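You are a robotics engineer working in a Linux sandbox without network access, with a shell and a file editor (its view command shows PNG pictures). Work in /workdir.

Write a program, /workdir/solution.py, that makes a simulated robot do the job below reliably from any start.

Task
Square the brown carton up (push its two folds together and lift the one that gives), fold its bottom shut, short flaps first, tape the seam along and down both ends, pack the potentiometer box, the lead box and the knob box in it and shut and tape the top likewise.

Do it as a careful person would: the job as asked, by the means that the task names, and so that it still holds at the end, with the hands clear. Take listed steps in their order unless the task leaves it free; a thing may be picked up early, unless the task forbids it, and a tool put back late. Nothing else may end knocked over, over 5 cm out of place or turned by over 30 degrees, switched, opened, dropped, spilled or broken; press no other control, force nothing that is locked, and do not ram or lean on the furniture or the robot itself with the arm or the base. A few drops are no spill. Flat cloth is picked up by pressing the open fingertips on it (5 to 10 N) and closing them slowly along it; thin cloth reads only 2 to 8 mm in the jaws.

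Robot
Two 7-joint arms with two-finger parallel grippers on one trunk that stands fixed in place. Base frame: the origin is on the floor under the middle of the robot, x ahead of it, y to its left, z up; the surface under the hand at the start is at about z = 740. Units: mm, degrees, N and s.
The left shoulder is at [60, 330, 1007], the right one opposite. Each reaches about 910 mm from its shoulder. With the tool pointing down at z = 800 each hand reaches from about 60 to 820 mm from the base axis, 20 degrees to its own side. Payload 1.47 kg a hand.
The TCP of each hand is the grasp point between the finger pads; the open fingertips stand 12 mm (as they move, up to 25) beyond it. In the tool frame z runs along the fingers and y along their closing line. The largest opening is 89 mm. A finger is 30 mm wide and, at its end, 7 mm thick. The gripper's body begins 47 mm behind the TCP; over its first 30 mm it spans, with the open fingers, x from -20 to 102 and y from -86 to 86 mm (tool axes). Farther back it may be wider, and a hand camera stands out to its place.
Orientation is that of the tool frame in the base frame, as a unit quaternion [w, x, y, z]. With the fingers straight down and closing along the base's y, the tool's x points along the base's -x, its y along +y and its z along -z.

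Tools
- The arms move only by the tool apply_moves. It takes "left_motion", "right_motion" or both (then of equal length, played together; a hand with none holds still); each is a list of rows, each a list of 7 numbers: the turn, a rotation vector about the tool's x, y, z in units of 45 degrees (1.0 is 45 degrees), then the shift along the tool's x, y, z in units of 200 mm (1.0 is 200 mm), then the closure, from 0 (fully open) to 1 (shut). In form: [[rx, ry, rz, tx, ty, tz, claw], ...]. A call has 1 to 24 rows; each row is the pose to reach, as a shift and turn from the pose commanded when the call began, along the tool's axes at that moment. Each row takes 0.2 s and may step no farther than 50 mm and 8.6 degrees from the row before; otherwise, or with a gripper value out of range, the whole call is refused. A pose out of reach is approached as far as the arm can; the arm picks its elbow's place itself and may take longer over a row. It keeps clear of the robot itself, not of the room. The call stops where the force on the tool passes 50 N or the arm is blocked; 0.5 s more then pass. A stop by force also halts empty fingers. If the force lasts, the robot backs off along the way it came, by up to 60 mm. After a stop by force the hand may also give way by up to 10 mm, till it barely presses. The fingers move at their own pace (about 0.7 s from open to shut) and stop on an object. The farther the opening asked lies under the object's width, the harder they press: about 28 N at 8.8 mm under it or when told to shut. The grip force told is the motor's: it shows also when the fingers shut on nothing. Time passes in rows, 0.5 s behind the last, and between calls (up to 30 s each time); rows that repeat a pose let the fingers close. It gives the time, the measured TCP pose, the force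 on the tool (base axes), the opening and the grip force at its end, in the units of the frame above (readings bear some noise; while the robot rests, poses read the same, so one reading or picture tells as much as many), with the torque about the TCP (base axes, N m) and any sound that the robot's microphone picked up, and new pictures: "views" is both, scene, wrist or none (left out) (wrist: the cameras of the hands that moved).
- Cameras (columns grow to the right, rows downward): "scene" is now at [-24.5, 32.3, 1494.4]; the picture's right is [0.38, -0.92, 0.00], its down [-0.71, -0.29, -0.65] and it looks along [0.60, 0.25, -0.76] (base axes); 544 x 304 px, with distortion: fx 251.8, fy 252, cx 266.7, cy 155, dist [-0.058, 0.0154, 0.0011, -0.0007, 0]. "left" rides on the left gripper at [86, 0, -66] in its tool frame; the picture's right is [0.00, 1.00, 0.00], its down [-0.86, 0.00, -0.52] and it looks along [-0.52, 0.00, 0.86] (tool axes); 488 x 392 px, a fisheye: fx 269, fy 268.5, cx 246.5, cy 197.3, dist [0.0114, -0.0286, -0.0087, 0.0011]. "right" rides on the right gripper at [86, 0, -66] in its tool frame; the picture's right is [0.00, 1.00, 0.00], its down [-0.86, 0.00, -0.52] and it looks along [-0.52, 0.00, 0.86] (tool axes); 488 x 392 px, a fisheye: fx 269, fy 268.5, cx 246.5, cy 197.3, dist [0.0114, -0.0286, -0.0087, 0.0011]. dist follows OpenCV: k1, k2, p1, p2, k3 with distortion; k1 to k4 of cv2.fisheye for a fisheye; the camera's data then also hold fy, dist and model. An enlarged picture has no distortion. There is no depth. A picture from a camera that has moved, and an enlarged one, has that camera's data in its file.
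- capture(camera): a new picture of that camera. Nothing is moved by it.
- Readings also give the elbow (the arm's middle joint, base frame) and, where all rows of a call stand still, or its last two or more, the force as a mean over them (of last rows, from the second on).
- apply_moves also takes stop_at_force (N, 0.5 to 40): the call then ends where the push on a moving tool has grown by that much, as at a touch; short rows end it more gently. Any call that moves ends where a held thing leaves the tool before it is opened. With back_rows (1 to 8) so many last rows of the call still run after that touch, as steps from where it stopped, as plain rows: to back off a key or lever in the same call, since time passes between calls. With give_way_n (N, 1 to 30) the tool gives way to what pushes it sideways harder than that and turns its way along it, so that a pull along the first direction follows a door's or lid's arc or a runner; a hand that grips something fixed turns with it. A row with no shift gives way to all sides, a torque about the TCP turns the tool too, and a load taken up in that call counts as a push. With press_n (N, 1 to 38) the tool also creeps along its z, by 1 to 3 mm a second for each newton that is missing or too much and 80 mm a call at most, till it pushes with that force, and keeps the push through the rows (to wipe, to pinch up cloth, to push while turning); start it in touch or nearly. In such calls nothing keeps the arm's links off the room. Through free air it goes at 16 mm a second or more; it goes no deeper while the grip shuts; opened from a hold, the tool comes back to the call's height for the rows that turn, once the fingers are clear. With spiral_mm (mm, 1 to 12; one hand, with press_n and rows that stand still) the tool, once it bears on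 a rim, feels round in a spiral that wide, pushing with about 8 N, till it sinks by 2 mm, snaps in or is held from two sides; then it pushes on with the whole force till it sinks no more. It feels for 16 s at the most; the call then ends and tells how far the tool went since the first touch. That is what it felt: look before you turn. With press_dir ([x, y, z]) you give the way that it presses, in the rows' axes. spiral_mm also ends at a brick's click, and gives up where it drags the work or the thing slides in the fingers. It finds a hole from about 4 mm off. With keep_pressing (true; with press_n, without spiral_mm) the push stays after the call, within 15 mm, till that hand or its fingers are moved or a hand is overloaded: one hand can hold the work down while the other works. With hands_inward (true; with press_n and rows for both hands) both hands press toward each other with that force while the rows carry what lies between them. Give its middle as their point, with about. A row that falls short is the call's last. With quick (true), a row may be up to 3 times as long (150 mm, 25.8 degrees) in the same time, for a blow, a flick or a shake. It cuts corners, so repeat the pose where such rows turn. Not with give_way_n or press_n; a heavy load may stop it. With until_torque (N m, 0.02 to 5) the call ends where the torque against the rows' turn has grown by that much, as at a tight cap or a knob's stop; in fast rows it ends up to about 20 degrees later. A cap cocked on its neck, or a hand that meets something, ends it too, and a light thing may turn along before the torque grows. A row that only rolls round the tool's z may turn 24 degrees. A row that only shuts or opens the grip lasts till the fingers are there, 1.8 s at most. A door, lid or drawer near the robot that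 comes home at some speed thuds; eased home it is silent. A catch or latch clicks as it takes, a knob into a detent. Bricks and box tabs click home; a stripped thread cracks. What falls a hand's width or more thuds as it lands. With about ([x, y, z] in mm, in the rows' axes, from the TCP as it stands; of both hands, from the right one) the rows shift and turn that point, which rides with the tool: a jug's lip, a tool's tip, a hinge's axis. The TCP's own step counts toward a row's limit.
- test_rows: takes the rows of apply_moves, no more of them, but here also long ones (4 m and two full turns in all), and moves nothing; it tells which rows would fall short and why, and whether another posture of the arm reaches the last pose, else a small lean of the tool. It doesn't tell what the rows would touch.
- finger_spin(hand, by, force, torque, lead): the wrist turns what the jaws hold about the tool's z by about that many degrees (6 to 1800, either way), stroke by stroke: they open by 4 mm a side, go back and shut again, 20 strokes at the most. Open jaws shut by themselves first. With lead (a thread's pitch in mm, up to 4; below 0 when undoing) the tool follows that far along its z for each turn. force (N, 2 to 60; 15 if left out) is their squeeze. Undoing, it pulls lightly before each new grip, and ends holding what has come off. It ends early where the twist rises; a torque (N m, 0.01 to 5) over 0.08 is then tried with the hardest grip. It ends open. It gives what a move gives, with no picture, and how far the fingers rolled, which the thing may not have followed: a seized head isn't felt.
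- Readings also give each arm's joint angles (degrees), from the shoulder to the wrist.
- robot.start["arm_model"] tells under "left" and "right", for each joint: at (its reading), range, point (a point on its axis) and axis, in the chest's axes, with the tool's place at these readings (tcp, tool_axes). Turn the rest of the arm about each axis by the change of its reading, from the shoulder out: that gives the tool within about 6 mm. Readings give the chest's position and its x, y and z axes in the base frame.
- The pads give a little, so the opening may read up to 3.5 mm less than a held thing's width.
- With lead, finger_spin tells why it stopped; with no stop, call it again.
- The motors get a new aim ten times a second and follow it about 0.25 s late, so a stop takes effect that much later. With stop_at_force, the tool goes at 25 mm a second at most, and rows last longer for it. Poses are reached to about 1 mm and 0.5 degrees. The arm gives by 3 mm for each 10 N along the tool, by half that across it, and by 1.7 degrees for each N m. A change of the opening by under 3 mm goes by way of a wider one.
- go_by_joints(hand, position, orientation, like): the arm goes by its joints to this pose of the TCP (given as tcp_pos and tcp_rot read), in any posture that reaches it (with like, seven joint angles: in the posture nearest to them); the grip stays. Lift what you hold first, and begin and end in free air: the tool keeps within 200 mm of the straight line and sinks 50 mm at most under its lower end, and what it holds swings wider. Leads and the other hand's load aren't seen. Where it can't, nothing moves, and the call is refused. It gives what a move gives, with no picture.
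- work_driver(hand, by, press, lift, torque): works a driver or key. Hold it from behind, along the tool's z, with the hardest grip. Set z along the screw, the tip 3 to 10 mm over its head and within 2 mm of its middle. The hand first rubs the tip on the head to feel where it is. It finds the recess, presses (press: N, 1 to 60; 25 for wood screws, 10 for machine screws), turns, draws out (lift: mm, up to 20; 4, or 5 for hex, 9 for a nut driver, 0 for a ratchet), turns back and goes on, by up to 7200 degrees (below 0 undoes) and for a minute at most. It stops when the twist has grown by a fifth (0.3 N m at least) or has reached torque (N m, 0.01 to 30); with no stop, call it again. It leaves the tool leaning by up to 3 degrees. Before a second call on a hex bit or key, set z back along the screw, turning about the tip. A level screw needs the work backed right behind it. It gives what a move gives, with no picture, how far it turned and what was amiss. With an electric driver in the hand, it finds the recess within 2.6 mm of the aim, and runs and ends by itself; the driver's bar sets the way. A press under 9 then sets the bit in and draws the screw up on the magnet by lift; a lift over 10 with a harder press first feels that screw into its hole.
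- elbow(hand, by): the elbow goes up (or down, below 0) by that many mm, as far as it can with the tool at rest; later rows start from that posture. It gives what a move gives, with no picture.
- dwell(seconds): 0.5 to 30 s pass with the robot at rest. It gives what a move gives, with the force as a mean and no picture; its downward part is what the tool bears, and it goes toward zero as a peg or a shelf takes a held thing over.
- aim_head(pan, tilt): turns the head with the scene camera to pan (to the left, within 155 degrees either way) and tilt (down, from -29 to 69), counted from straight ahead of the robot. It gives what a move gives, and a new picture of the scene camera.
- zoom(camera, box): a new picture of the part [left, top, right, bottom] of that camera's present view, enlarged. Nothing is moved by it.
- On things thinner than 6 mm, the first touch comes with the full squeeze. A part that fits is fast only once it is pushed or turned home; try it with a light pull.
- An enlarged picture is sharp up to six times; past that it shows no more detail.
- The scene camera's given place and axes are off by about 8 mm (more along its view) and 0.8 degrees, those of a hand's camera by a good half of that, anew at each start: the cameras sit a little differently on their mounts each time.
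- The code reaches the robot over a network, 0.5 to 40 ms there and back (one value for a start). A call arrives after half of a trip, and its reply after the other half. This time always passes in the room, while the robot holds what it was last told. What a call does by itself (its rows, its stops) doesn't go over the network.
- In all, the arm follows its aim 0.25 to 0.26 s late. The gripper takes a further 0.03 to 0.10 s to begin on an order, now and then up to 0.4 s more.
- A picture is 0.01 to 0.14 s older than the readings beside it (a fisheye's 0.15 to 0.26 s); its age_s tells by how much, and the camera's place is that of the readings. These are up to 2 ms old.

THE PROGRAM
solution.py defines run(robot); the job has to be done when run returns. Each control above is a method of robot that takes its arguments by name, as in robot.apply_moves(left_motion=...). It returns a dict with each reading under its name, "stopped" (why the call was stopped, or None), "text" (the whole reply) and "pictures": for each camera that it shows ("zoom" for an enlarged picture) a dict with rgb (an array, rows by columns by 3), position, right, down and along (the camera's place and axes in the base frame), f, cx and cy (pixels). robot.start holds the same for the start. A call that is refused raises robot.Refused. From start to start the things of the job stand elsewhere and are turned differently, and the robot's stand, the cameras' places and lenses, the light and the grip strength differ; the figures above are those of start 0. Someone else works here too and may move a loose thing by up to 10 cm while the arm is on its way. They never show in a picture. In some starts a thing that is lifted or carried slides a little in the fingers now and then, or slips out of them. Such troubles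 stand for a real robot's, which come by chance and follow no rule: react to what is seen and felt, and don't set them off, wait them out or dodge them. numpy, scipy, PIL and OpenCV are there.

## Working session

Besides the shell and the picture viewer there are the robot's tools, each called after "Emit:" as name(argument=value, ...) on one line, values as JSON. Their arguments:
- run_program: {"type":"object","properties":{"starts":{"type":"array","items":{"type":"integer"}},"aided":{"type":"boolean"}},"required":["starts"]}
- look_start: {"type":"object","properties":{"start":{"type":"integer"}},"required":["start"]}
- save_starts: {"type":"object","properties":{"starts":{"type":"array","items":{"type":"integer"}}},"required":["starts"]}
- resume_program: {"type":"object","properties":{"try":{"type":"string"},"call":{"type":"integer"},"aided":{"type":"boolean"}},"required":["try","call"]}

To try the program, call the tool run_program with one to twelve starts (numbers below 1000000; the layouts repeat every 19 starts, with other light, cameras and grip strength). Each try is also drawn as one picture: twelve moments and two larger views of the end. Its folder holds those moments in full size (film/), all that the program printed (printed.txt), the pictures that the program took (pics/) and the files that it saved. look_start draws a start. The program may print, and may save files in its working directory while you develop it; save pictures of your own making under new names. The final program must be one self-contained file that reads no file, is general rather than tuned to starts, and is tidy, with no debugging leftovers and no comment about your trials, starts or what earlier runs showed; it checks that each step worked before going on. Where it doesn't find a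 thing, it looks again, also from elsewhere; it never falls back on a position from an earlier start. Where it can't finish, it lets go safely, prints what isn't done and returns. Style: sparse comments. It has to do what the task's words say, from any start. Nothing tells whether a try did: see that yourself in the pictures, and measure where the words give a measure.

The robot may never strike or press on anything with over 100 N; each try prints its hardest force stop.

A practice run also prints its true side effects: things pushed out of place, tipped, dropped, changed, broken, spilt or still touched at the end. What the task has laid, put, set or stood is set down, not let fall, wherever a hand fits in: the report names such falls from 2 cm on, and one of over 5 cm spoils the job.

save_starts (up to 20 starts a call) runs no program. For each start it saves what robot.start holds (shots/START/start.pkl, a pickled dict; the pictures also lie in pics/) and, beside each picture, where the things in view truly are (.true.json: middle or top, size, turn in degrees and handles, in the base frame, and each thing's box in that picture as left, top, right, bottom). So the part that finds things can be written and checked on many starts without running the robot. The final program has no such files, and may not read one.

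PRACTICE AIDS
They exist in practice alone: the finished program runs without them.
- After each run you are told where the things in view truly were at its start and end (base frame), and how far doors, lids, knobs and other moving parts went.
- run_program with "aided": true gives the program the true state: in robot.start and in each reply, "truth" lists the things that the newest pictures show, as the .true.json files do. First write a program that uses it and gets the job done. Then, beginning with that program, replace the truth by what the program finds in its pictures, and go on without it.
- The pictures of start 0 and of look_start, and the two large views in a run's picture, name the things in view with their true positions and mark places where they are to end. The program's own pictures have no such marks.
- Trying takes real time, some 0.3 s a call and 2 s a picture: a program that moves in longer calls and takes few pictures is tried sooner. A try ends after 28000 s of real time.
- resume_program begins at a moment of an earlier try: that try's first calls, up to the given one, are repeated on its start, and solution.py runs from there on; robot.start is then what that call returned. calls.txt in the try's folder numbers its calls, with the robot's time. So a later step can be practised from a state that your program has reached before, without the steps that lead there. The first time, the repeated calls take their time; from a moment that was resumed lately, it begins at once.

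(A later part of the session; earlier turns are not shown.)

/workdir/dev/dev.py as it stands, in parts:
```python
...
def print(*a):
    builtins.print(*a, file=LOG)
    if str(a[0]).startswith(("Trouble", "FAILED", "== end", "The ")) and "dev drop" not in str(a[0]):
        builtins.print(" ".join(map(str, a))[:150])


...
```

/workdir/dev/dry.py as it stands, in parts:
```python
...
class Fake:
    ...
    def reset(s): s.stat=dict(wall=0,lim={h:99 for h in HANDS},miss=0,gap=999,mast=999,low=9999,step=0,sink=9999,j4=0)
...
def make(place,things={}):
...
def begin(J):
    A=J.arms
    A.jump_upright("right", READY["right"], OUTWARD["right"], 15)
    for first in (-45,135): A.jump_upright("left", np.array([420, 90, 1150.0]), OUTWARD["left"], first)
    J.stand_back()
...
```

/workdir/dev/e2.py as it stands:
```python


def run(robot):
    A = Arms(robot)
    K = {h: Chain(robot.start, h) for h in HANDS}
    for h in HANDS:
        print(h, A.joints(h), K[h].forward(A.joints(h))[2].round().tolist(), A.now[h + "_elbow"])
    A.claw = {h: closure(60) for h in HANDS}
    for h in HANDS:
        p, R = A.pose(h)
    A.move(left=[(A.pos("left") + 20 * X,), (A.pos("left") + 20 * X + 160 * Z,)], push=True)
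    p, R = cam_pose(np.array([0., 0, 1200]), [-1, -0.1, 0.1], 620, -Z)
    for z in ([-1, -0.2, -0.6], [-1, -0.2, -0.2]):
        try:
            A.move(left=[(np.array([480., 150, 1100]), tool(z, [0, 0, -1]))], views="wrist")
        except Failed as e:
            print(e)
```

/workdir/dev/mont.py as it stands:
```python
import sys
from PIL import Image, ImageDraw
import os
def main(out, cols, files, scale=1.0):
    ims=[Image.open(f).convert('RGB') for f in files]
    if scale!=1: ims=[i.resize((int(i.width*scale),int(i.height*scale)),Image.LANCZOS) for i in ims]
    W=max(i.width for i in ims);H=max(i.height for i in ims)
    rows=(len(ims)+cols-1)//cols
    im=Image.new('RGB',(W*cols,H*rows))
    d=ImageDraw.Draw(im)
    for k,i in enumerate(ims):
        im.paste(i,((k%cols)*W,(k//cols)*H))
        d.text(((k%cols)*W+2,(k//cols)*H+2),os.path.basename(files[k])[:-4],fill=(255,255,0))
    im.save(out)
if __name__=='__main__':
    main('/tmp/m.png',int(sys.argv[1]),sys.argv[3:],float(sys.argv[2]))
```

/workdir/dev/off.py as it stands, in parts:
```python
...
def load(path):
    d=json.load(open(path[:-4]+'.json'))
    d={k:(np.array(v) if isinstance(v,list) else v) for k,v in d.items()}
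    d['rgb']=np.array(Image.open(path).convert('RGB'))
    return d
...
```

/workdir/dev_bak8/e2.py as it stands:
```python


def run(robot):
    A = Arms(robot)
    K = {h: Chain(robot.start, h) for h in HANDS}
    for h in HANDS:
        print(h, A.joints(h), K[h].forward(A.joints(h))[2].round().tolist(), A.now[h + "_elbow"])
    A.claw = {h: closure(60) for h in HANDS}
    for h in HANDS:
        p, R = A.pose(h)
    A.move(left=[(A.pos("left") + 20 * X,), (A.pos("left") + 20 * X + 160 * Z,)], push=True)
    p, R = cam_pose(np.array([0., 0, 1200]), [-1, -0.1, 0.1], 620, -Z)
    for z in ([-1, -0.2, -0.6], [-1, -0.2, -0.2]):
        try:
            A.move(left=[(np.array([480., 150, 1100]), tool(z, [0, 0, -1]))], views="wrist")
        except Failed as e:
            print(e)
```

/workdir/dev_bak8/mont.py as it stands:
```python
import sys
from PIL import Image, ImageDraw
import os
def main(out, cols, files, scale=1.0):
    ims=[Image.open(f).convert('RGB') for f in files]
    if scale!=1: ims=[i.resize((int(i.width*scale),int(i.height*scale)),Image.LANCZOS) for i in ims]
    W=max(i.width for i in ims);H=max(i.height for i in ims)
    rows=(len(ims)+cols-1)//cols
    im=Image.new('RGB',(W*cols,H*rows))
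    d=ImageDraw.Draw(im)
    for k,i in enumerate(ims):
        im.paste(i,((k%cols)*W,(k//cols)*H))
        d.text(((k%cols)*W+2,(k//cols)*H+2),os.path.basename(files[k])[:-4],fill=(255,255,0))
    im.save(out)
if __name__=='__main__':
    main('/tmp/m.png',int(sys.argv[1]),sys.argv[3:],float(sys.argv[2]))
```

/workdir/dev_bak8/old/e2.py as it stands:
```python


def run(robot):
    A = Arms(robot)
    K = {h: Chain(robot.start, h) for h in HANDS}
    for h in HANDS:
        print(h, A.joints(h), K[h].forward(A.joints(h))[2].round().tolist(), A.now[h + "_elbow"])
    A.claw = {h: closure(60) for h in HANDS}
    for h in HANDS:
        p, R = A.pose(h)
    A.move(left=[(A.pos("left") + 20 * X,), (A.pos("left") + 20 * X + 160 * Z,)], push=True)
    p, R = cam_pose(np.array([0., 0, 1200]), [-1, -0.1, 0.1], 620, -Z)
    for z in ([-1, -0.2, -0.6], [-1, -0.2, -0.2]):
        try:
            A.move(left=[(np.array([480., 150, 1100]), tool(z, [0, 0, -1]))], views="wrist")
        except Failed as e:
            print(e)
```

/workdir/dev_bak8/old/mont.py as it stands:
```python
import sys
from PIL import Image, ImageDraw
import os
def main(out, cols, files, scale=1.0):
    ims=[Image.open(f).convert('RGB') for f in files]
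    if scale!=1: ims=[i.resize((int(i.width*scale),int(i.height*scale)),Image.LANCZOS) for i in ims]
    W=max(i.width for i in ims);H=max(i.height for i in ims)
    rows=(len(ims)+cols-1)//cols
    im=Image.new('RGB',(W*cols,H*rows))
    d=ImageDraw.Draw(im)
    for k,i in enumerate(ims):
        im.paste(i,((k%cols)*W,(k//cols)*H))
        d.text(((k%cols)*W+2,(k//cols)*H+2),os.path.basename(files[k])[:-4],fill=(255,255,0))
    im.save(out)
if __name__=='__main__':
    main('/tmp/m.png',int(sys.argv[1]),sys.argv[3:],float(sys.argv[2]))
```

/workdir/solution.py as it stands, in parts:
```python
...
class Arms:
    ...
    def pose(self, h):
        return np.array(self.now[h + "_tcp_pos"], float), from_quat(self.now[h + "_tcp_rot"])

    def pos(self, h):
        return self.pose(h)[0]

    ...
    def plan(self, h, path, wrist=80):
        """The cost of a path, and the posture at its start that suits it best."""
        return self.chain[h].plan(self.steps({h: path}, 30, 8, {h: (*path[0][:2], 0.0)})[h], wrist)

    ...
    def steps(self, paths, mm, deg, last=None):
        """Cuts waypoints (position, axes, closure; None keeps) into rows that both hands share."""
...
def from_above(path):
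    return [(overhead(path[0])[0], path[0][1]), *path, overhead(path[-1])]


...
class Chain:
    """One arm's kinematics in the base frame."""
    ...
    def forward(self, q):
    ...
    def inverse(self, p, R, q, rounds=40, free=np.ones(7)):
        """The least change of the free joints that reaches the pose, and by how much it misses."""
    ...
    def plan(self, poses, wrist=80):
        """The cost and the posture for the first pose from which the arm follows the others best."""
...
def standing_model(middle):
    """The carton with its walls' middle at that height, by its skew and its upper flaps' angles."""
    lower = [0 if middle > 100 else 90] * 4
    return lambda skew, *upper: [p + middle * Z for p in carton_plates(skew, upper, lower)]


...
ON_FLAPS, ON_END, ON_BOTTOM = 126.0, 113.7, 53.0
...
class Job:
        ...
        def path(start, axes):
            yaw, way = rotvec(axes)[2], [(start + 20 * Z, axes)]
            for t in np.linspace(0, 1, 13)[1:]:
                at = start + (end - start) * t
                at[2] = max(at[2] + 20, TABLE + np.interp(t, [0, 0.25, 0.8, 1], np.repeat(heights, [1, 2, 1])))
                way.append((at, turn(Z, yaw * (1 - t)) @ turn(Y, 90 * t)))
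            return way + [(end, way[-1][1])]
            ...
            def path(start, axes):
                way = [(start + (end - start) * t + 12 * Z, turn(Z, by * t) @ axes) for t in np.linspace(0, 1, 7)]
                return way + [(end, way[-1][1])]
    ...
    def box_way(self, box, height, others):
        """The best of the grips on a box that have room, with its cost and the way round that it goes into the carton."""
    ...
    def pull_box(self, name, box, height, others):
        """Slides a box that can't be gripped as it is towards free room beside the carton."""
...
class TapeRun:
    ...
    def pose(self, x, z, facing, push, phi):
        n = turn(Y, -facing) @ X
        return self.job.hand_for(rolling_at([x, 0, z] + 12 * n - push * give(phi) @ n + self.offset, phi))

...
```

View /workdir/runs/084_start5034/film.png

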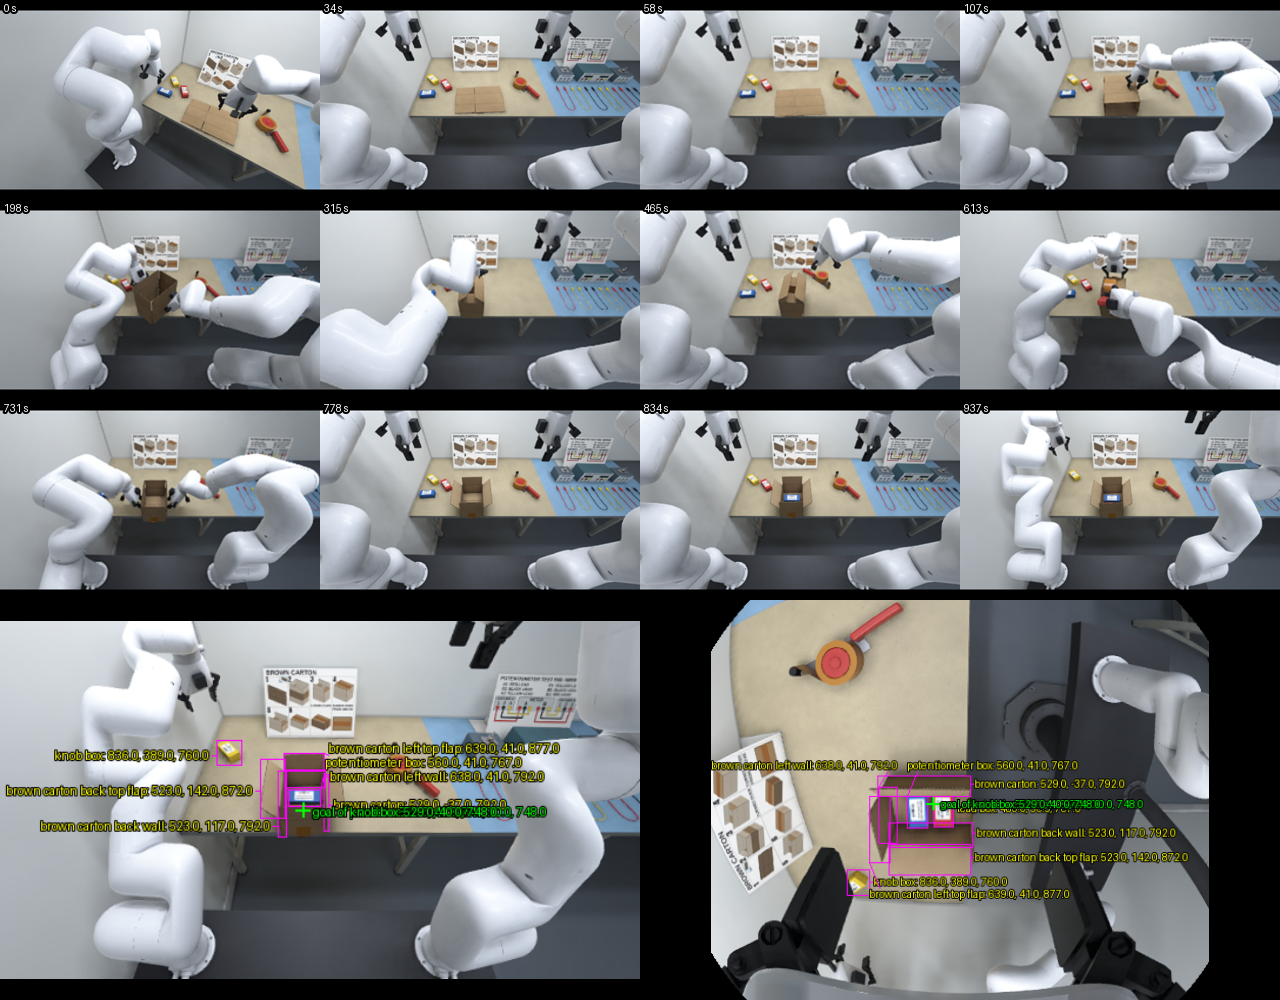

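```bash
cd /workdir && sed -n '/^    def take_hold/,/^    def /p' solution.py; sed -n '/^    def withdraw/,/^    def /p' solution.py;  sed -n '/^def box_grip/,/^def /p' solution.py; sed -n '/^    def unmoved/,/^    def /p' solution.py; tail -75 runs/084_start5034/calls.txt | tr '\n' ';'; cat dev/mk.sh; ls dev; cat /tmp/e2.py | head -40
```

```text
    def take_hold(self, what, ways):
        """Of the (hand, waypoints from a grip on), takes the first that the arm follows well and clear of the carton,
        and shuts the hand at its grip."""
        A = self.arms
        for h, (grip, *way) in ways:
            path = [drawn_back(grip, 110), grip, *way]
            hand = np.vstack([np.r_[HAND * [1, 1 - 0.4 * grip[2], 1], WRIST] @ w[1].T + w[0] for w in path])
            clear = self.gap_to(hand) > 0 and hand[:, 2].min() > TABLE + 35 and hand[:, 1].max() < self.wall - 10
            if clear and A.plan(h, from_above(path))[0] < 150:
                A.prepare(h, from_above(path))
                A.hover(**{h: [path[0], drawn_back(grip, 60)]})
                A.move(**{h: [grip]}, mm=5, stop_at_force=10)
                A.move(**{h: [(*grip[:2], 1.0)] * 2})
                return h, [w[:2] for w in way]
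        raise Failed(f"the {what} lies out of reach")

    def pull(self, what, top, by):
    def withdraw(self):
        """Takes both hands clear of the work, and sets down what they hold."""
        A = self.arms
        if self.held is not None and A.width("right") < 15:
            self.release_gun()
        try:
            A.back_out(*HANDS, stop_at_force=30)
        except Failed:
            A.shift(40 * Z, *HANDS, mm=5, stop_at_force=15)
        if self.box is not None and 30 < A.width("left") < 56:
            self.put_box()
        if self.held is not None and A.width("right") < 30:
            self.stand_back("left")
            self.put_gun()
        self.box = self.held = self.shown = None
        self.stand_back()

    def stand_back(self, *hands):
def box_grip(height):
    return np.array([-10, 0, height + 2.0]), leaning(X, -10)


def gap_to_boxes(points, boxes):
    def unmoved(self, hue, model, pose, cameras):
        for camera in cameras:
            values, share = self.eyes.measure(hue, model, pose, camera=camera)
            if share > 0.25 and alike(values, pose, 6 if camera == "scene" else 10):
                return True
        return False

    def approach(self, paths, height=0.0):
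410 833.6 s capture;411 833.6 s zoom;412 833.7 s zoom;413 833.8 s capture;414 833.8 s zoom;415 833.9 s capture;416 833.9 s zoom;417 833.9 s capture;418 834.0 s zoom;419 834.1 s zoom;420 834.2 s zoom;421 834.2 s capture;422 834.3 s capture;423 834.4 s zoom;424 834.4 s capture;425 834.4 s zoom;426 834.5 s capture;427 834.6 s zoom;428 834.7 s zoom;429 834.7 s zoom;430 834.8 s zoom;431 834.8 s zoom;432 843.1 s go_by_joints;433 845.2 s apply_moves;434 851.7 s apply_moves;435 852.9 s apply_moves;436 852.9 s capture;437 852.9 s zoom;438 855.1 s apply_moves;439 856.4 s apply_moves;440 857.5 s apply_moves;441 862.5 s apply_moves;442 862.5 s zoom;443 868.8 s apply_moves;444 872.0 s apply_moves;445 874.6 s apply_moves;446 878.8 s apply_moves;447 879.9 s apply_moves;448 883.6 s go_by_joints;449 883.6 s zoom;450 883.8 s capture;451 883.8 s zoom;452 883.8 s zoom;453 884.0 s capture;454 884.0 s zoom;455 884.0 s capture;456 884.1 s zoom;457 884.1 s capture;458 884.2 s zoom;459 884.3 s zoom;460 884.3 s zoom;461 884.4 s capture;462 884.5 s capture;463 884.5 s zoom;464 884.6 s capture;465 884.6 s zoom;466 900.0 s go_by_joints;467 901.8 s apply_moves;468 907.7 s apply_moves;469 908.8 s apply_moves;470 908.9 s capture;471 908.9 s zoom;472 909.0 s zoom;473 910.4 s apply_moves;474 911.5 s apply_moves;475 925.6 s apply_moves;476 926.8 s apply_moves;477 928.1 s apply_moves;478 929.2 s apply_moves;479 930.6 s apply_moves;480 931.9 s apply_moves;481 933.4 s apply_moves;482 934.7 s apply_moves;483 935.6 s apply_moves;484 936.5 s apply_moves;#!/bin/bash
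# mk.sh 'stage();stage()' [state file]   ('all' = whole job)
cd /workdir
ST="$1"; [ "$ST" = all ] && ST='attempt(job.survey);attempt(job.square);stand_up();shut(168);seal();turn_over();fill();shut(112);seal()'
cat dev/core.py dev/kin.py dev/see.py dev/eyes.py dev/job.py dev/job2.py dev/job3.py dev/run.py dev/dev.py $(ls dev/x.py 2>/dev/null) > solution.py
S=None; [ -n "$2" ] && S="\"$(cat $2)\""
printf '\n\ndef run(robot):\n    dev_run(robot, %s, %s)\n' "$(python3 -c "import sys;print(sys.argv[1].split(';'))" "$ST")" "$S" >> solution.py
python3 -m py_compile solution.py && python3 -m pyflakes solution.py 2>/dev/null | grep -v "redefinition of unused 'run'" | head
core.py
dbg.py
dev.py
dry.py
e1.py
e2.py
e_flaps.py
ed.py
exp_square.py
eyes.py
final.py
job.py
job2.py
job3.py
kin.py
last.sh
mk.sh
mont.py
off.py
old
plan.py
run.py
see.py
x.py
import sys; sys.argv=['x','17','','v']
exec(open('/workdir/dev/dry.py').read().split("if __name__")[0])
import time
R,J=make((515,35)); J.carton=np.array([515,35,0.]); begin(J)
def note(j,tag,v): 
    if 'reach' in tag: print('     ',tag,v)
for g in [(695,7,-104),(708,-25,-129),(700,60,-90),(735,-153,147),(690,30,90),(620,-110,60)]:
    t=time.time(); stage(R,'pull %s'%(g,),lambda:(J.pull_gun(framed(frame_at(g), ([35.5, 0, 58],))[0]),J.stand_back()))
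```

```bash
cd /workdir; ls runs/084_start5034/pics | tail -14 | tr '\n' ' '; cat dev/dry.py; cat dev/dev.py | head -70; python3 dev/mont.py 4 0.8 $(ls runs/084_start5034/pics/*.png | tail -4)
```

```text
508_left.json 508_left.png 509_zoom.json 509_zoom.png 510_left.json 510_left.png 511_zoom.json 511_zoom.png 516_left.json 516_left.png 517_zoom.json 517_zoom.png 518_zoom.json 518_zoom.png import sys,pickle,glob,json
src=''.join(open('/workdir/dev/%s.py'%n).read() for n in ('core','kin','see','eyes','job','job2','job3','run'))
exec(src)
np.set_printoptions(precision=0,suppress=True,linewidth=170)
st=pickle.load(open('/workdir/shots/%s/start.pkl'%(sys.argv[1] if len(sys.argv)>1 else 17),'rb'))
KK={h:Chain(st,h) for h in HANDS}
def links(h,q):
    p,R,pts,ax=KK[h].forward(q); top=p-247*R[:,2]
    return [(pts[0],pts[2],62),(pts[2],pts[3],58),(pts[3],pts[4],58),(pts[4],top,52),(top,p-100*R[:,2],42),(p-60*R[:,2],p+10*R[:,2],18),(p+R@[92,0,-83],p+R@[40,0,-150],20),(p+R@[0,-55,-60],p+R@[0,55,-60],18),(p+R@[-42,0,-90],p+R@[-42,0,-110],13)]
def segd(a,b,c,d):
    t=np.linspace(0,1,7)[:,None]
    return np.linalg.norm((a+(b-a)*t)[:,None]-(c+(d-c)*t)[None],axis=2).min()
VERBOSE=len(sys.argv)>3
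class Fake:
    Refused=RuntimeError
    def __init__(s):
        s.q={h:np.array(st[h+'_joint angles'],float) for h in HANDS}; s.w={h:89. for h in HANDS}; s.t=0; s.calls=0; s.reset(); s.start={**st,**s.reply()}; s.thing=22
    def reset(s): s.stat=dict(wall=0,lim={h:99 for h in HANDS},miss=0,gap=999,mast=999,low=9999,step=0,sink=9999,j4=0)
    def reply(s):
        r=dict(clock=s.t,stopped=None,text='heard: rip snap',pictures={}); s.calls+=1
        for h in HANDS:
            p,R,_,_=KK[h].forward(s.q[h])
            r.update({h+'_tcp_pos':p,h+'_tcp_rot':to_quat(R),h+'_width':s.w[h],h+'_joint angles':s.q[h].copy(),h+'_wrist_force':np.array([0,30.*SIDE[h],10])})
        return r
    def check(s,hs,jump=False):
        S=s.stat
        for h in hs:
            q=s.q[h];K=KK[h];p,R,pts,ax=K.forward(q)
            if h=='left': S['wall']=max(S['wall'],pts[3,1]+100*abs(ax[3,1])+55,pts[4,1]+80,(HAND@R.T+p)[:,1].max())
            m=np.minimum(q-K.lo,K.hi-q)
            if m.min()<S['lim'][h]%100: S['lim'][h]=int(m.min())+100*(m.argmin()+1)
            S['mast']=min(S['mast'],*[np.hypot(*(pts[3]+(pts[4]-pts[3])*t)[:2]) for t in (0,.3,.6,1)])
            S['j4']=max(S['j4'],q[3]); S['low']=min(S['low'],pts[4,2],pts[3,2])
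            if jump: S['sink']=min(S['sink'],p[2])
        S['gap']=min(S['gap'],*[segd(a,b,c,d)-r-t for a,b,r in links('left',s.q['left'])[2:] for c,d,t in links('right',s.q['right'])[2:]]) if np.linalg.norm(KK['left'].forward(s.q['left'])[0]-KK['right'].forward(s.q['right'])[0])<420 else S['gap']
    def apply_moves(s,**kw):
        hs=[h for h in HANDS if h+'_motion' in kw]; P={h:KK[h].forward(s.q[h])[:2] for h in hs}
        n=len(kw[hs[0]+'_motion']); assert n<=24
        for i in range(n):
            for h in hs:
                r=np.array(kw[h+'_motion'][i]); p=P[h][0]+P[h][1]@r[3:6]*200; R=P[h][1]@Rot.from_rotvec(r[:3]*45,degrees=True).as_matrix()
                prev=np.array(kw[h+'_motion'][i-1]) if i else np.zeros(7)
                assert np.linalg.norm(r[3:6]-prev[3:6])*200<=50 and np.linalg.norm(rotvec(Rot.from_rotvec(prev[:3]*45,degrees=True).as_matrix().T@Rot.from_rotvec(r[:3]*45,degrees=True).as_matrix()))<=8.6
                q,m=KK[h].inverse(p,R,s.q[h],8); s.stat['step']=max(s.stat['step'],np.abs(q-s.q[h]).max()); s.q[h]=q; s.stat['miss']=max(s.stat['miss'],m)
                s.w[h]=max(89*(1-r[6]),{'left':51,'right':22}[h])
            if i%2==0 or i==n-1: s.check(hs)
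        s.t+=0.2*n+0.5; s.flag('rows',hs)
        return s.reply()
    def go_by_joints(s,hand,position,orientation,like):
        q,m=KK[hand].inverse(np.array(position),from_quat(orientation),like); s.stat['miss']=max(s.stat['miss'],m); q0=s.q[hand]
        for t in np.linspace(0,1,13): s.q[hand]=q0+(q-q0)*t; s.check([hand],True)
        s.t+=3; s.flag('jump from %s'%q0,[hand])
        return s.reply()
    def flag(s,tag,hs):
        S=s.stat; now=dict(wall=S['wall']>468 and round(S['wall']),miss=S['miss']>3 and round(S['miss']),gap=S['gap']<15 and round(S['gap']),mast=S['mast']<135 and round(S['mast']),step=S['step']>30 and round(S['step']))
        new={k:v for k,v in now.items() if v and v!=S.get('_'+k)}
        for k,v in new.items(): S['_'+k]=v
        if new and VERBOSE:
            import traceback
            print('     ',new,tag,[f.name for f in traceback.extract_stack() if f.filename=='<string>' and f.name not in ('call','play','move','hover','jump','jump_upright','prepare')][-2:],*['%s %s %s'%(h[0],KK[h].forward(s.q[h])[0],s.q[h]) for h in hs])
    def dwell(s,seconds): s.t+=seconds; return s.reply()
    def aim_head(s,**k): return s.reply()
def note(*a): pass
state=snap=note_tape=note_grip=note_roll=where=peep=note
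class Dry(Job):
    def see(self,what,hue,model,guess,spread=(),**kw):
        return np.r_[self.things.get(what,guess),40][:len(guess)]
    def unmoved(self,*a): return True
    def save(self,n): pass
    def check_grip(self): pass
    def attempt(self,step,*a,tries=3): return step(*a)
    def shows_inside(self,hue):
        self.seen=not getattr(self,'seen',True); return self.seen
    def tape(self): self.lay_tape()
    def shows_tape(self,*a): return True
    def see_gun(self): return self.things.get('tape gun',self.gun),gun_model,0
_plan=Chain.plan
def plan2(self,poses,wrist=80):
    c,q=_plan(self,poses,wrist)
    if VERBOSE and c>70:
        import traceback
        print('   cost %.0f'%c,'lr'[self.side<0],q,[f.name for f in traceback.extract_stack() if f.filename=='<string>'][-6:-2])
        if len(sys.argv)>4:
          for first in range(20 if self.side>0 else -40,161,20):
            s,m=self.posture(*poses[0][:2],first,wrist); q=s; out=[]
            for p,R,_ in poses:
                q,m=self.inverse(p,R,q,4); _,_,P,ax=self.forward(q)
                out.append([max(P[3,1]+100*abs(ax[3,1])+55,P[4,1]+80),-min(np.hypot(*(P[3]+(P[4]-P[3])*t)[:2]) for t in (0,.3,.6,1)),-P[3,2],-np.minimum(q-self.lo,self.hi-q).min(),-abs(q[5]),m])
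            print('        ',s,'wall,mast,elbow z,lim,j6,miss',np.abs(np.max(out,0)),q)
    return c,q
Chain.plan=plan2
def make(place,things={}):
    R=Fake(); J=Dry(R); J.eyes.look=lambda *a:0; J.things=dict(things); J.place=np.array(place,float); J.gun=np.array([520,-330,10.]); J.shape=[]; J.clearing=np.array([550,-270,0.]); J.things.update({'potentiometer box':[280,212,80],'lead box':[473,255,47],'knob box':[639,287,66]}) if 'lead box' not in J.things else 0
    def force(h):
        if J.held is None: return 40*KK[h].forward(R.q[h])[1][:,0]+40*Z
        f=sys._getframe(1).f_locals
        return f['self'].frame[1]@f['n']*f['push'] if 'push' in f else np.zeros(3)
    J.arms.force=force
    J.wall=J.arms.chain['left'].wall=490
    J.eyes.find=lambda hue,*a,**k: np.r_[J.things[[n for n in BOXES if BOXES[n]==hue][0]],40.]
    J.eyes.measure=lambda hue,model,guess,**k:(np.array(guess,float),1)
    return R,J
def stage(R,tag,f):
    R.reset(); t=R.t; c=R.calls
    try: f(); e=''
    except Failed as x: e=str(x)
    S=R.stat; print('%-12s j4 %3.0f'%(tag,S['j4']),file=sys.stderr) if S['j4']>166 else 0; print('%-12s wall %3.0f lim %s %s miss %3.0f gap %3.0f mast %3.0f low %4.0f sink %4.0f step %2.0f  %3.0fs %d calls %s'%(tag,S['wall'],S['lim']['left'],S['lim']['right'],S['miss'],S['gap'],S['mast'],S['low'],S['sink'],S['step'],R.t-t,R.calls-c,e))
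def begin(J):
    A=J.arms
    A.jump_upright("right", READY["right"], OUTWARD["right"], 15)
    for first in (-45,135): A.jump_upright("left", np.array([420, 90, 1150.0]), OUTWARD["left"], first)
    J.stand_back()
def whole(place,flat=None):
    R,J=make(place); print('place',place)
    stage(R,'begin',lambda:begin(J))
    J.carton=np.array(flat or [place[0]-50,50,0.])
    stage(R,'pop',lambda:(J.pop_open(),J.stand_back()))
    stage(R,'overfold',lambda:(J.overfold(25,20),J.stand_back()))
    stage(R,'stand',J.stand_up)
    stage(R,'shut',lambda:J.shut(168))
    stage(R,'tape',J.seal)
    stage(R,'turn',J.turn_over)
    stage(R,'fill',J.fill)
    stage(R,'shut',lambda:J.shut(112))
    stage(R,'tape',J.seal)
if __name__=='__main__':
    for pl in eval(sys.argv[2]): whole(pl)


import builtins
LOG = open("log.txt", "w", buffering=1)


def print(*a):
    builtins.print(*a, file=LOG)
    if str(a[0]).startswith(("Trouble", "FAILED", "== end", "The ")) and "dev drop" not in str(a[0]):
        builtins.print(" ".join(map(str, a))[:150])


def note_tape(job, pic, frame, line, contrast):
    print("tape at", line[0], "min %.2f med %.2f share %.2f" % (contrast.min(), np.median(contrast), np.mean(contrast > 0.15)))
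    im = pic["rgb"].copy()
    for y in (-42, -8, 8, 42):
        for u, v in project(pic, (line[::4] + y * Y) @ frame[1].T + frame[0]):
            cv2.circle(im, (int(u), int(v)), 0, (0, 255, 0))
    cv2.imwrite("tape_%03d_%d.png" % (job.count[0], line[0][0]), im[..., ::-1])


def note(job, tag, values):
    T = truth(job.arms) if job.arms.now.get("truth") else {}
    s = ""
    if "carton" in tag and "brown carton" in T and "brown carton back wall" in T:
        a, b = (np.array(T[n]["centre"]) for n in ("brown carton", "brown carton back wall"))
        s = " true %s front %s yaw %s" % ((a + b) / 2, a[:2], T["brown carton"]["yaw"])
    if "carton" in tag:
        s += "".join(" %s=%.0f" % ("".join(w[0] for w in n.split()[2:]), t["now"]) for n, t in sorted(T.items()) if "now" in t and (t["now"] or "wall" in n))
    for n in T:
        if "carton" not in tag and tag in n:
            s = " true %s %s %s" % (T[n]["centre"], T[n].get("yaw"), T[n].get("handles", ""))
    print("%s %s%s [%.2f]" % (tag, np.round(values, 1).tolist(), s, getattr(job.eyes, "share", 0)))


def state(job, tag):
    A = job.arms
    print("  %s t=%.0f" % (tag, A.now["clock"]), *["%s e%s F%s w%.0f" % (h[0], np.round(A.pos(h) - A.cmd[h][0]).astype(int).tolist(), A.force(h).tolist(), A.width(h)) for h in HANDS])


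def where(job):
    import traceback
    print("    at", " ".join("%s:%d" % (f.name, f.lineno) for f in traceback.extract_tb(__import__("sys").exc_info()[2])[1:]), "call", job.count[0]); state(job, "trouble")
    if job.carton is not None:
        F = frame_at(job.carton)
        print("    hands in carton's frame", *[np.round(F[1].T @ (job.arms.pos(h) - F[0])) for h in HANDS])
    for c in ("scene", *HANDS):
        cv2.imwrite("trouble_%03d_%s.png" % (job.count[0], c), job.arms.call("capture", camera=c)["pictures"][c]["rgb"][..., ::-1])


def peep(job, c):
    cv2.imwrite("peep_%03d_%s.png" % (job.count[0], c), job.arms.call("capture", camera=c)["pictures"][c]["rgb"][..., ::-1])


def dev_run(robot, stages, saved=None):
    import pickle, base64, zlib, traceback
    job = Job(robot)
    job.count = count = [0]
    call = job.arms.call
    def counted(name, **kw):
        count[0] += 1
        return call(name, **kw)
    job.arms.call = counted
    match = job.eyes.match
    def matched(pic, hue, model, *a, **kw):
        v, share = match(pic, hue, model, *a, **kw); job.eyes.share = share
        cv2.imwrite("fit_%03d.png" % count[0], overlay(pic, placed(model, v))[..., ::-1])
        return v, share
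    job.eyes.match = matched
    if saved:
```

View /tmp/m.png

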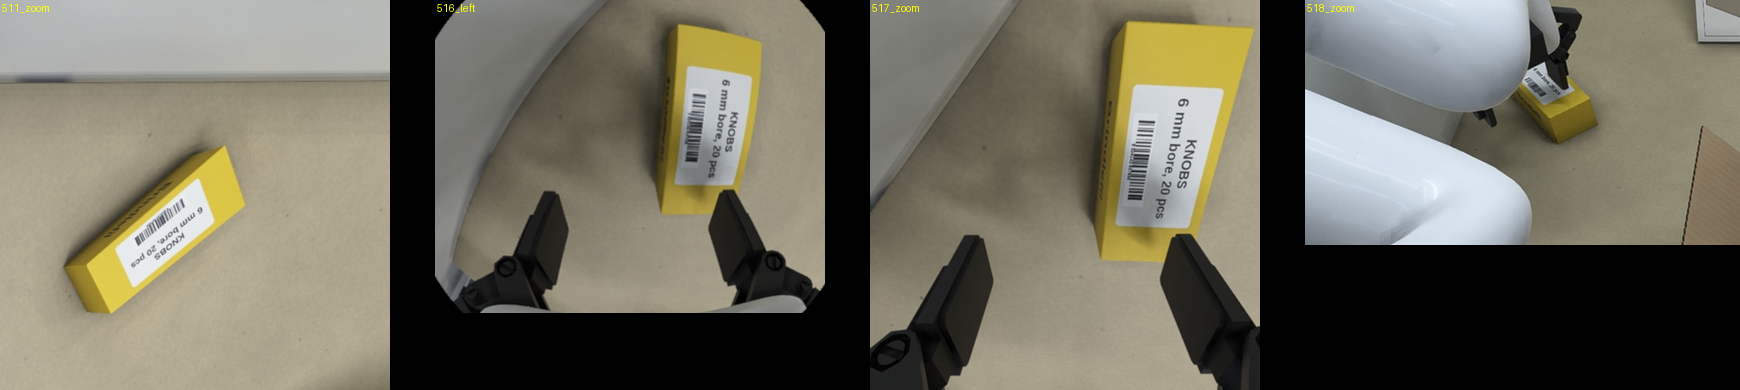

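```bash
cd /workdir && sed -n 70,140p dev/dev.py; grep -n "def \|^[A-Z]" dev/x.py; python3 - <<'E'
import json
for n in (511,516,517,518):
    import glob
    f=glob.glob(f'runs/084_start5034/pics/{n}_*.json')[0]; j=json.load(open(f)); print(n,{k:j[k] for k in j if k in('position','pos','along')})
E
```

```text
    if saved:
        d = pickle.loads(zlib.decompress(base64.b64decode(saved)))
        count[0] = d["count"]
        job.__dict__.update(d["job"]); job.eyes.__dict__.update(d["eyes"]); job.arms.__dict__.update(d["arms"])
    def save(name):
        whole = {"scene": {**{k: v for k, v in job.eyes.whole["scene"].items() if k != "tint"}, "rgb": np.zeros_like(job.eyes.whole["scene"]["rgb"])}} if job.eyes.whole else {}
        d = dict(count=count[0], job={k: v for k, v in job.__dict__.items() if k not in ("arms", "eyes", "save", "count", "grip_gun", "grip_box")},
                 eyes=dict(error=job.eyes.error, table=job.eyes.table, whole=whole), arms=dict(cmd=job.arms.cmd, claw=job.arms.claw))
        open("state_%s.txt" % name, "w").write(base64.b64encode(zlib.compress(pickle.dumps(d))).decode())
        print("== %s: call %d t=%.0f" % (name, count[0], job.arms.now["clock"]))
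    job.save = save
    try:
        for stage in stages:
            save("%d_%s" % (stages.index(stage) + 4 * (stage == "seal()" and job.middle < 100), re.sub(r"\W+|attempt|job", "", stage)))
            eval(stage if re.search(r"\(job[,)]", stage) else "job." + stage, globals(), dict(job=job))
        save("end")
    except Exception:
        print('FAILED', [l.strip() for l in traceback.format_exc().split('\n') if ', in ' in l][-4:], traceback.format_exc().strip().split('\n')[-1][:300])
        state(job, "failed"); print(job.arms.joints("left"), job.arms.joints("right"))
        job.arms.call("capture", camera="scene")


def overlay(pic, solids, im=None, col=(0, 255, 0)):
    im = (pic['rgb'] if im is None else im).copy()
    sh = [project(pic, s) for s in solids]; i, j, t, n = outline(sh); c = np.vstack(sh)
    for p in (1 - t) * c[i] + t * c[j]:
        if inside(pic, p, 2): im[int(round(p[1])), int(round(p[0]))] = col
    return im


def truth(A):
    t = A.now.get("truth")
    if isinstance(t, dict):
        t = t.get("things", t)
    return {x["name"]: x for x in t}


def snap(job):
    if job.arms.now.get("truth") is not None:
        job.arms.call("capture", camera="scene")
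        note(job, "    carton", [])


def note_grip(job, pic, solids, values, share, held):
    cv2.imwrite("grip_%04d.png" % job.arms.now["clock"], overlay(pic, solids)[..., ::-1])
    s = ""
    g = truth(job.arms).get("red tape gun") if job.arms.now.get("truth") else None
    if g:
        o, G = framed(job.arms.pose("right"), held)[:2]
        s = "centre err %s handle %s" % (np.round(G.T @ (np.array(g["centre"]) - o) - [0, 0, 29], 1), np.round(G.T @ (np.array(g["handles"][0]) - o), 1))
    print("in hand", np.round(values, 1), "%.2f" % share, s)


def note_roll(job, x, z, facing, felt, offset, free):
    A = job.arms
    print("    roll %.0f %.0f felt %.1f off %s F %s L %s %s" % (x, z, felt, np.round(offset[::2], 1), np.round(A.force("right") - free).astype(int), np.round(A.force("left")).astype(int), " ".join(re.findall(r"heard: (.*)", A.now["text"]))[:30]))
3:def setm(job):
7:def packs(job):
12:def lost(job):
17:def drops(job):
22:    def gripping():
29:    def calling(name, **kw):
48:def droptest(job, n, seed, lo=17, hi=62):
63:def edge(job, phi, up=3, x=560):
77:def look(job):
81:def pulltest(job):
86:def boxdrops(job, seed=0, lo=0.35, hi=1.0, n=2):
91:    def gripping(name):
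98:    def calling(name, **kw):
113:def arctest(job, dz=0.0):
119:    def show(tag):
511 {'position': [450.2, 355.3, 1286.6], 'along': [0.0007, -0.514, -0.8578]}
516 {'position': [831.1, 441.1, 898.1], 'along': [-0.2616, -0.2478, -0.9328]}
517 {'position': [831.1, 441.1, 898.0], 'along': [-0.2617, -0.2478, -0.9328]}
518 {'position': [-20.4, 0.1, 1491.3], 'along': [0.6158, 0.0009, -0.7879]}
```

```bash
cd /workdir && cp -r dev dev_bak9 && cat > /tmp/far.py <<'E'
import sys; args=sys.argv[1:]; sys.argv=['x','5034','']
exec(open('/workdir/dev/dry.py').read().split("if __name__")[0])
import time
from multiprocessing import Pool
def one(b):
    R,J=make((529,40)); J.carton=np.array([529,40,0.]); J.wall=J.arms.chain['left'].wall=b[3]; J.edge=440; J.flaps=np.array([0,0,-40,-40.]); J.middle=ON_BOTTOM
    J.shape=standing_model(ON_BOTTOM)(0,0,0,-40,-40); begin(J); t=time.process_time()
    box=np.array(b[:3],float); best=J.box_way(box,40,[]); t=time.process_time()-t; A=J.arms
    if best:
        c,way,yaw=best; path=from_above(way); q=A.plan('left',path)[1]; K=A.chain['left']; ms=[];q4=[]
        for p,Rr,_ in A.steps({'left':path},30,8,{'left':(*path[0][:2],0.)})['left']:
            q,m=K.inverse(p,Rr,q,8); ms.append(m); q4.append(q[3])
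        return '%s grip cost %.0f miss %.0f q4 %.0f z-axis %s t %.0f'%(b,c,max(ms),min(q4),np.round(way[1][1][:,2]*100),t)
    got=[]; th=J.take_hold
    def take(what,ways):
        r=th(what,ways); got.append((A.pos('left'),np.round(A.pose('left')[1][:,2]*100),r[1][0][0],R.q['left'][3].round())); return r
    J.take_hold=take; R.reset(); t2=time.process_time()
    try: J.pull_box('knob box',box,40,[]); e='PULL %s miss %.0f wall %.0f'%(got,R.stat['miss'],R.stat['wall'])
    except Failed as x: e='FAIL '+str(x)
    return '%s %s t %.0f+%.0f'%(b,e,t,time.process_time()-t2)
if __name__=='__main__':
    for r in Pool(8).map(one,eval(args[0])): print(r)
E
nproc; python3 - <<'E'
import pickle,numpy as np,importlib.util
spec=importlib.util.spec_from_file_location('S','/workdir/solution.py'); S=importlib.util.module_from_spec(spec); spec.loader.exec_module(S)
s=pickle.load(open('/workdir/shots/5034/start.pkl','rb')); c=S.Chain(s,'left')
for q4 in (-3,5,10,15,20,25,30,35,40,50):
    p,R,P,a=c.forward(np.array([90,30,-90,q4,0,90,0.])); print(q4,[round(float(np.linalg.norm(P[k]-P[1]))) for k in (4,5,6)])
E
sed -n '/^class Room/,/^class /p' solution.py | head -50; time python3 /tmp/far.py "[(782,390,-137,520),(836,389,-139,520),(860,390,-137,520),(882,390,-137,520),(870,340,-137,520),(850,440,-137,520),(768,385,-93,570),(868,385,-93,570),(840,455,-93,570),(828,223,-123,490),(819,398,-140,570),(815,262,34,520),(801,204,-17,490),(810,390,0,520),(810,390,90,520),(860,390,0,520)]"
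```

```text
2
-3 [632, 632, 714]
5 [641, 641, 716]
10 [645, 645, 716]
15 [647, 647, 715]
20 [648, 648, 712]
25 [649, 649, 708]
30 [647, 647, 703]
35 [645, 645, 697]
40 [642, 642, 689]
50 [631, 631, 669]
class Room:
    """Where the table's front edge and the wall on its left are, and how far each place is from anything but the carton."""

    def __init__(self, pic, gun):
        self.grid = lattice(np.r_[100:1000:4], np.r_[-640:640:4], TABLE)
        a, b, light = np.moveaxis(plan_view(pic, pic["tint"], self.grid), 2, 0)
        free = ((a > -0.06) & (a < 0.22) & (b > -0.085) & (b < 0.26) & (light > -1.3)).astype(np.uint8)
        free = cv2.morphologyEx(free, cv2.MORPH_CLOSE, np.ones((3, 3)))
        areas = cv2.connectedComponents(cv2.morphologyEx(free, cv2.MORPH_OPEN, np.ones((7, 7))))[1]
        table = np.isin(areas, areas[115:]) & (areas > 0)
        front = int(np.percentile(table[:, 90:230].argmax(0), 75))
        self.wall = max(self.grid[0, -1, 1] - 4 * np.median(table[front + 8:165, ::-1].argmax(1)), WALL + 25)
        self.edge, free[:front + 3] = self.grid[front, 0, 0], 1
        for s in placed(lambda: gun_model() + [block((60, 155), (-64, -15), (0,))], gun):
            cv2.fillConvexPoly(free, cv2.convexHull(np.round((s - self.grid[0, 0])[:, 1::-1] / 4).astype(np.int32)), 0)
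        self.gap = 4 * (cv2.distanceTransform(free, cv2.DIST_L2, 5) - cv2.distanceTransform(1 - free, cv2.DIST_L2, 5))

    def crowding(self, points, poses, margin):
        """For each pose (x, y, yaw), how deep the points come within margin of other things."""
        c, s = np.cos(np.radians(poses[:, 2:])), np.sin(np.radians(poses[:, 2:]))
        x = poses[:, :1] + c * points[:, 0] - s * points[:, 1] - self.grid[0, 0, 0]
        y = poses[:, 1:2] + s * points[:, 0] + c * points[:, 1] - self.grid[0, 0, 1]
        return np.maximum(margin - sample(self.gap, np.dstack([y, x]) / 4).min(1), 0)

    def work_place(self):
        needs = np.vstack([patch(-135, 135, -140, 140), patch(135, 180, -40, 40)])
        poses = lattice(np.r_[490:526:5], np.r_[25:46:5], 0).reshape(-1, 3)
        cost = (4 * self.crowding(needs, poses, 5) + 4 * np.maximum(self.edge + 135 - poses[:, 0], 0)
                + 0.7 * self.crowding(patch(-60, 60, -140, 140), poses, 55) + np.hypot(poses[:, 0] - 515, poses[:, 1] - 35))
        return poses[cost.argmin(), :2]

    def squaring_way(self, now, place):
        """The poses to slide the flat carton through, if any, so that the fingers fit in beside both of its folds."""
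        card = patch(-127, 127, -183, 183)
        fingers = np.vstack([patch(-52, 52, 190, 228), patch(-52, 52, -228, -190)])
        slides = lattice(np.r_[-160:121:10], np.r_[-80:81:8], 0).reshape(-1, 3)
        poses = np.vstack([now + slides - [0, 0, now[2] * share] for share in (0, 0.25, 0.5, 0.75, 1)] + [now])
        bends = np.array([now + (poses - now) * share for share in (0.5, X, Y + Z)])
        swept = np.array([np.max([self.crowding(card, p, 0) for p in ((now + bend) / 2, bend, (bend + poses) / 2)], 0) for bend in bends])
        overhang = np.maximum(self.edge + 130 - poses[:, 0], 0)
        cost = (6 * self.crowding(fingers, poses, 8) + 0.3 * self.crowding(fingers, poses, 35) + 4 * self.crowding(card, poses, 4)
                + 4 * swept.min(0) + 0.3 * overhang + 6 * np.maximum(overhang - 70, 0) + 2 * np.maximum(abs(poses[:, 2]) - 10, 0)
                + np.maximum(abs(poses[:, 0] - place[0] + 25) - 55, 0) + 0.08 * np.linalg.norm(poses - now, axis=1))
        k = cost.argmin()
        return [bends[swept[:, k].argmin(), k], poses[k]] if cost[k] < cost[-1] - 12 else []


def patch(x0, x1, y0, y1):
    return lattice(np.linspace(x0, x1, 2 + int(x1 - x0) // 16), np.linspace(y0, y1, 2 + int(y1 - y0) // 16), 0).reshape(-1, 3)

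(782, 390, -137, 520) grip cost 50 miss 1 q4 32 z-axis [ 13.  12. -98.] t 11
(836, 389, -139, 520) PULL [(array([821., 387., 813.]), array([ 29.,  -0., -96.]), array([662., 343., 807.]), np.float64(55.0))] miss 1 wall 471 t 12+5
(860, 390, -137, 520) PULL [(array([844., 390., 813.]), array([ 29.,  -0., -96.]), array([680., 390., 807.]), np.float64(36.0))] miss 1 wall 474 t 12+4
(882, 390, -137, 520) PULL [(array([861., 390., 813.]), array([ 52.,  -0., -86.]), array([699., 390., 808.]), np.float64(58.0))] miss 1 wall 474 t 14+16
(870, 340, -137, 520) PULL [(array([849., 340., 813.]), array([ 52.,  -0., -86.]), array([687., 340., 808.]), np.float64(65.0))] miss 0 wall 437 t 13+19
(850, 440, -137, 520) PULL [(array([835., 438., 813.]), array([ 29.,  -0., -96.]), array([676., 394., 807.]), np.float64(41.0))] miss 1 wall 522 t 10+4
(768, 385, -93, 570) grip cost 72 miss 1 q4 33 z-axis [  9.  17. -98.] t 10
(868, 385, -93, 570) PULL [(array([847., 385., 813.]), array([ 52.,  -0., -86.]), array([685., 385., 808.]), np.float64(65.0))] miss 0 wall 469 t 16+22
(840, 455, -93, 570) PULL [(array([825., 453., 813.]), array([ 29.,  -0., -96.]), array([666., 409., 807.]), np.float64(47.0))] miss 1 wall 537 t 17+4
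(828, 223, -123, 490) PULL [(array([816., 232., 813.]), array([ 21., -21., -96.]), array([672., 314., 807.]), np.float64(45.0))] miss 1 wall 437 t 13+9
(819, 398, -140, 570) grip cost 111 miss 0 q4 40 z-axis [ 30.  -8. -95.] t 11
(815, 262, 34, 520) grip cost 96 miss 1 q4 23 z-axis [ 24.  -4. -97.] t 10
(801, 204, -17, 490) grip cost 244 miss 9 q4 24 z-axis [ 19.   3. -98.] t 9
(810, 390, 0, 520) grip cost 263 miss 9 q4 25 z-axis [ 17.  17. -97.] t 9
(810, 390, 90, 520) grip cost 115 miss 1 q4 39 z-axis [ 25.  17. -95.] t 12
(860, 390, 0, 520) PULL [(array([844., 390., 813.]), array([ 29.,  -0., -96.]), array([680., 390., 807.]), np.float64(36.0))] miss 1 wall 474 t 10+5
real	2m25.415s
user	4m42.598s
sys	0m0.138s
```

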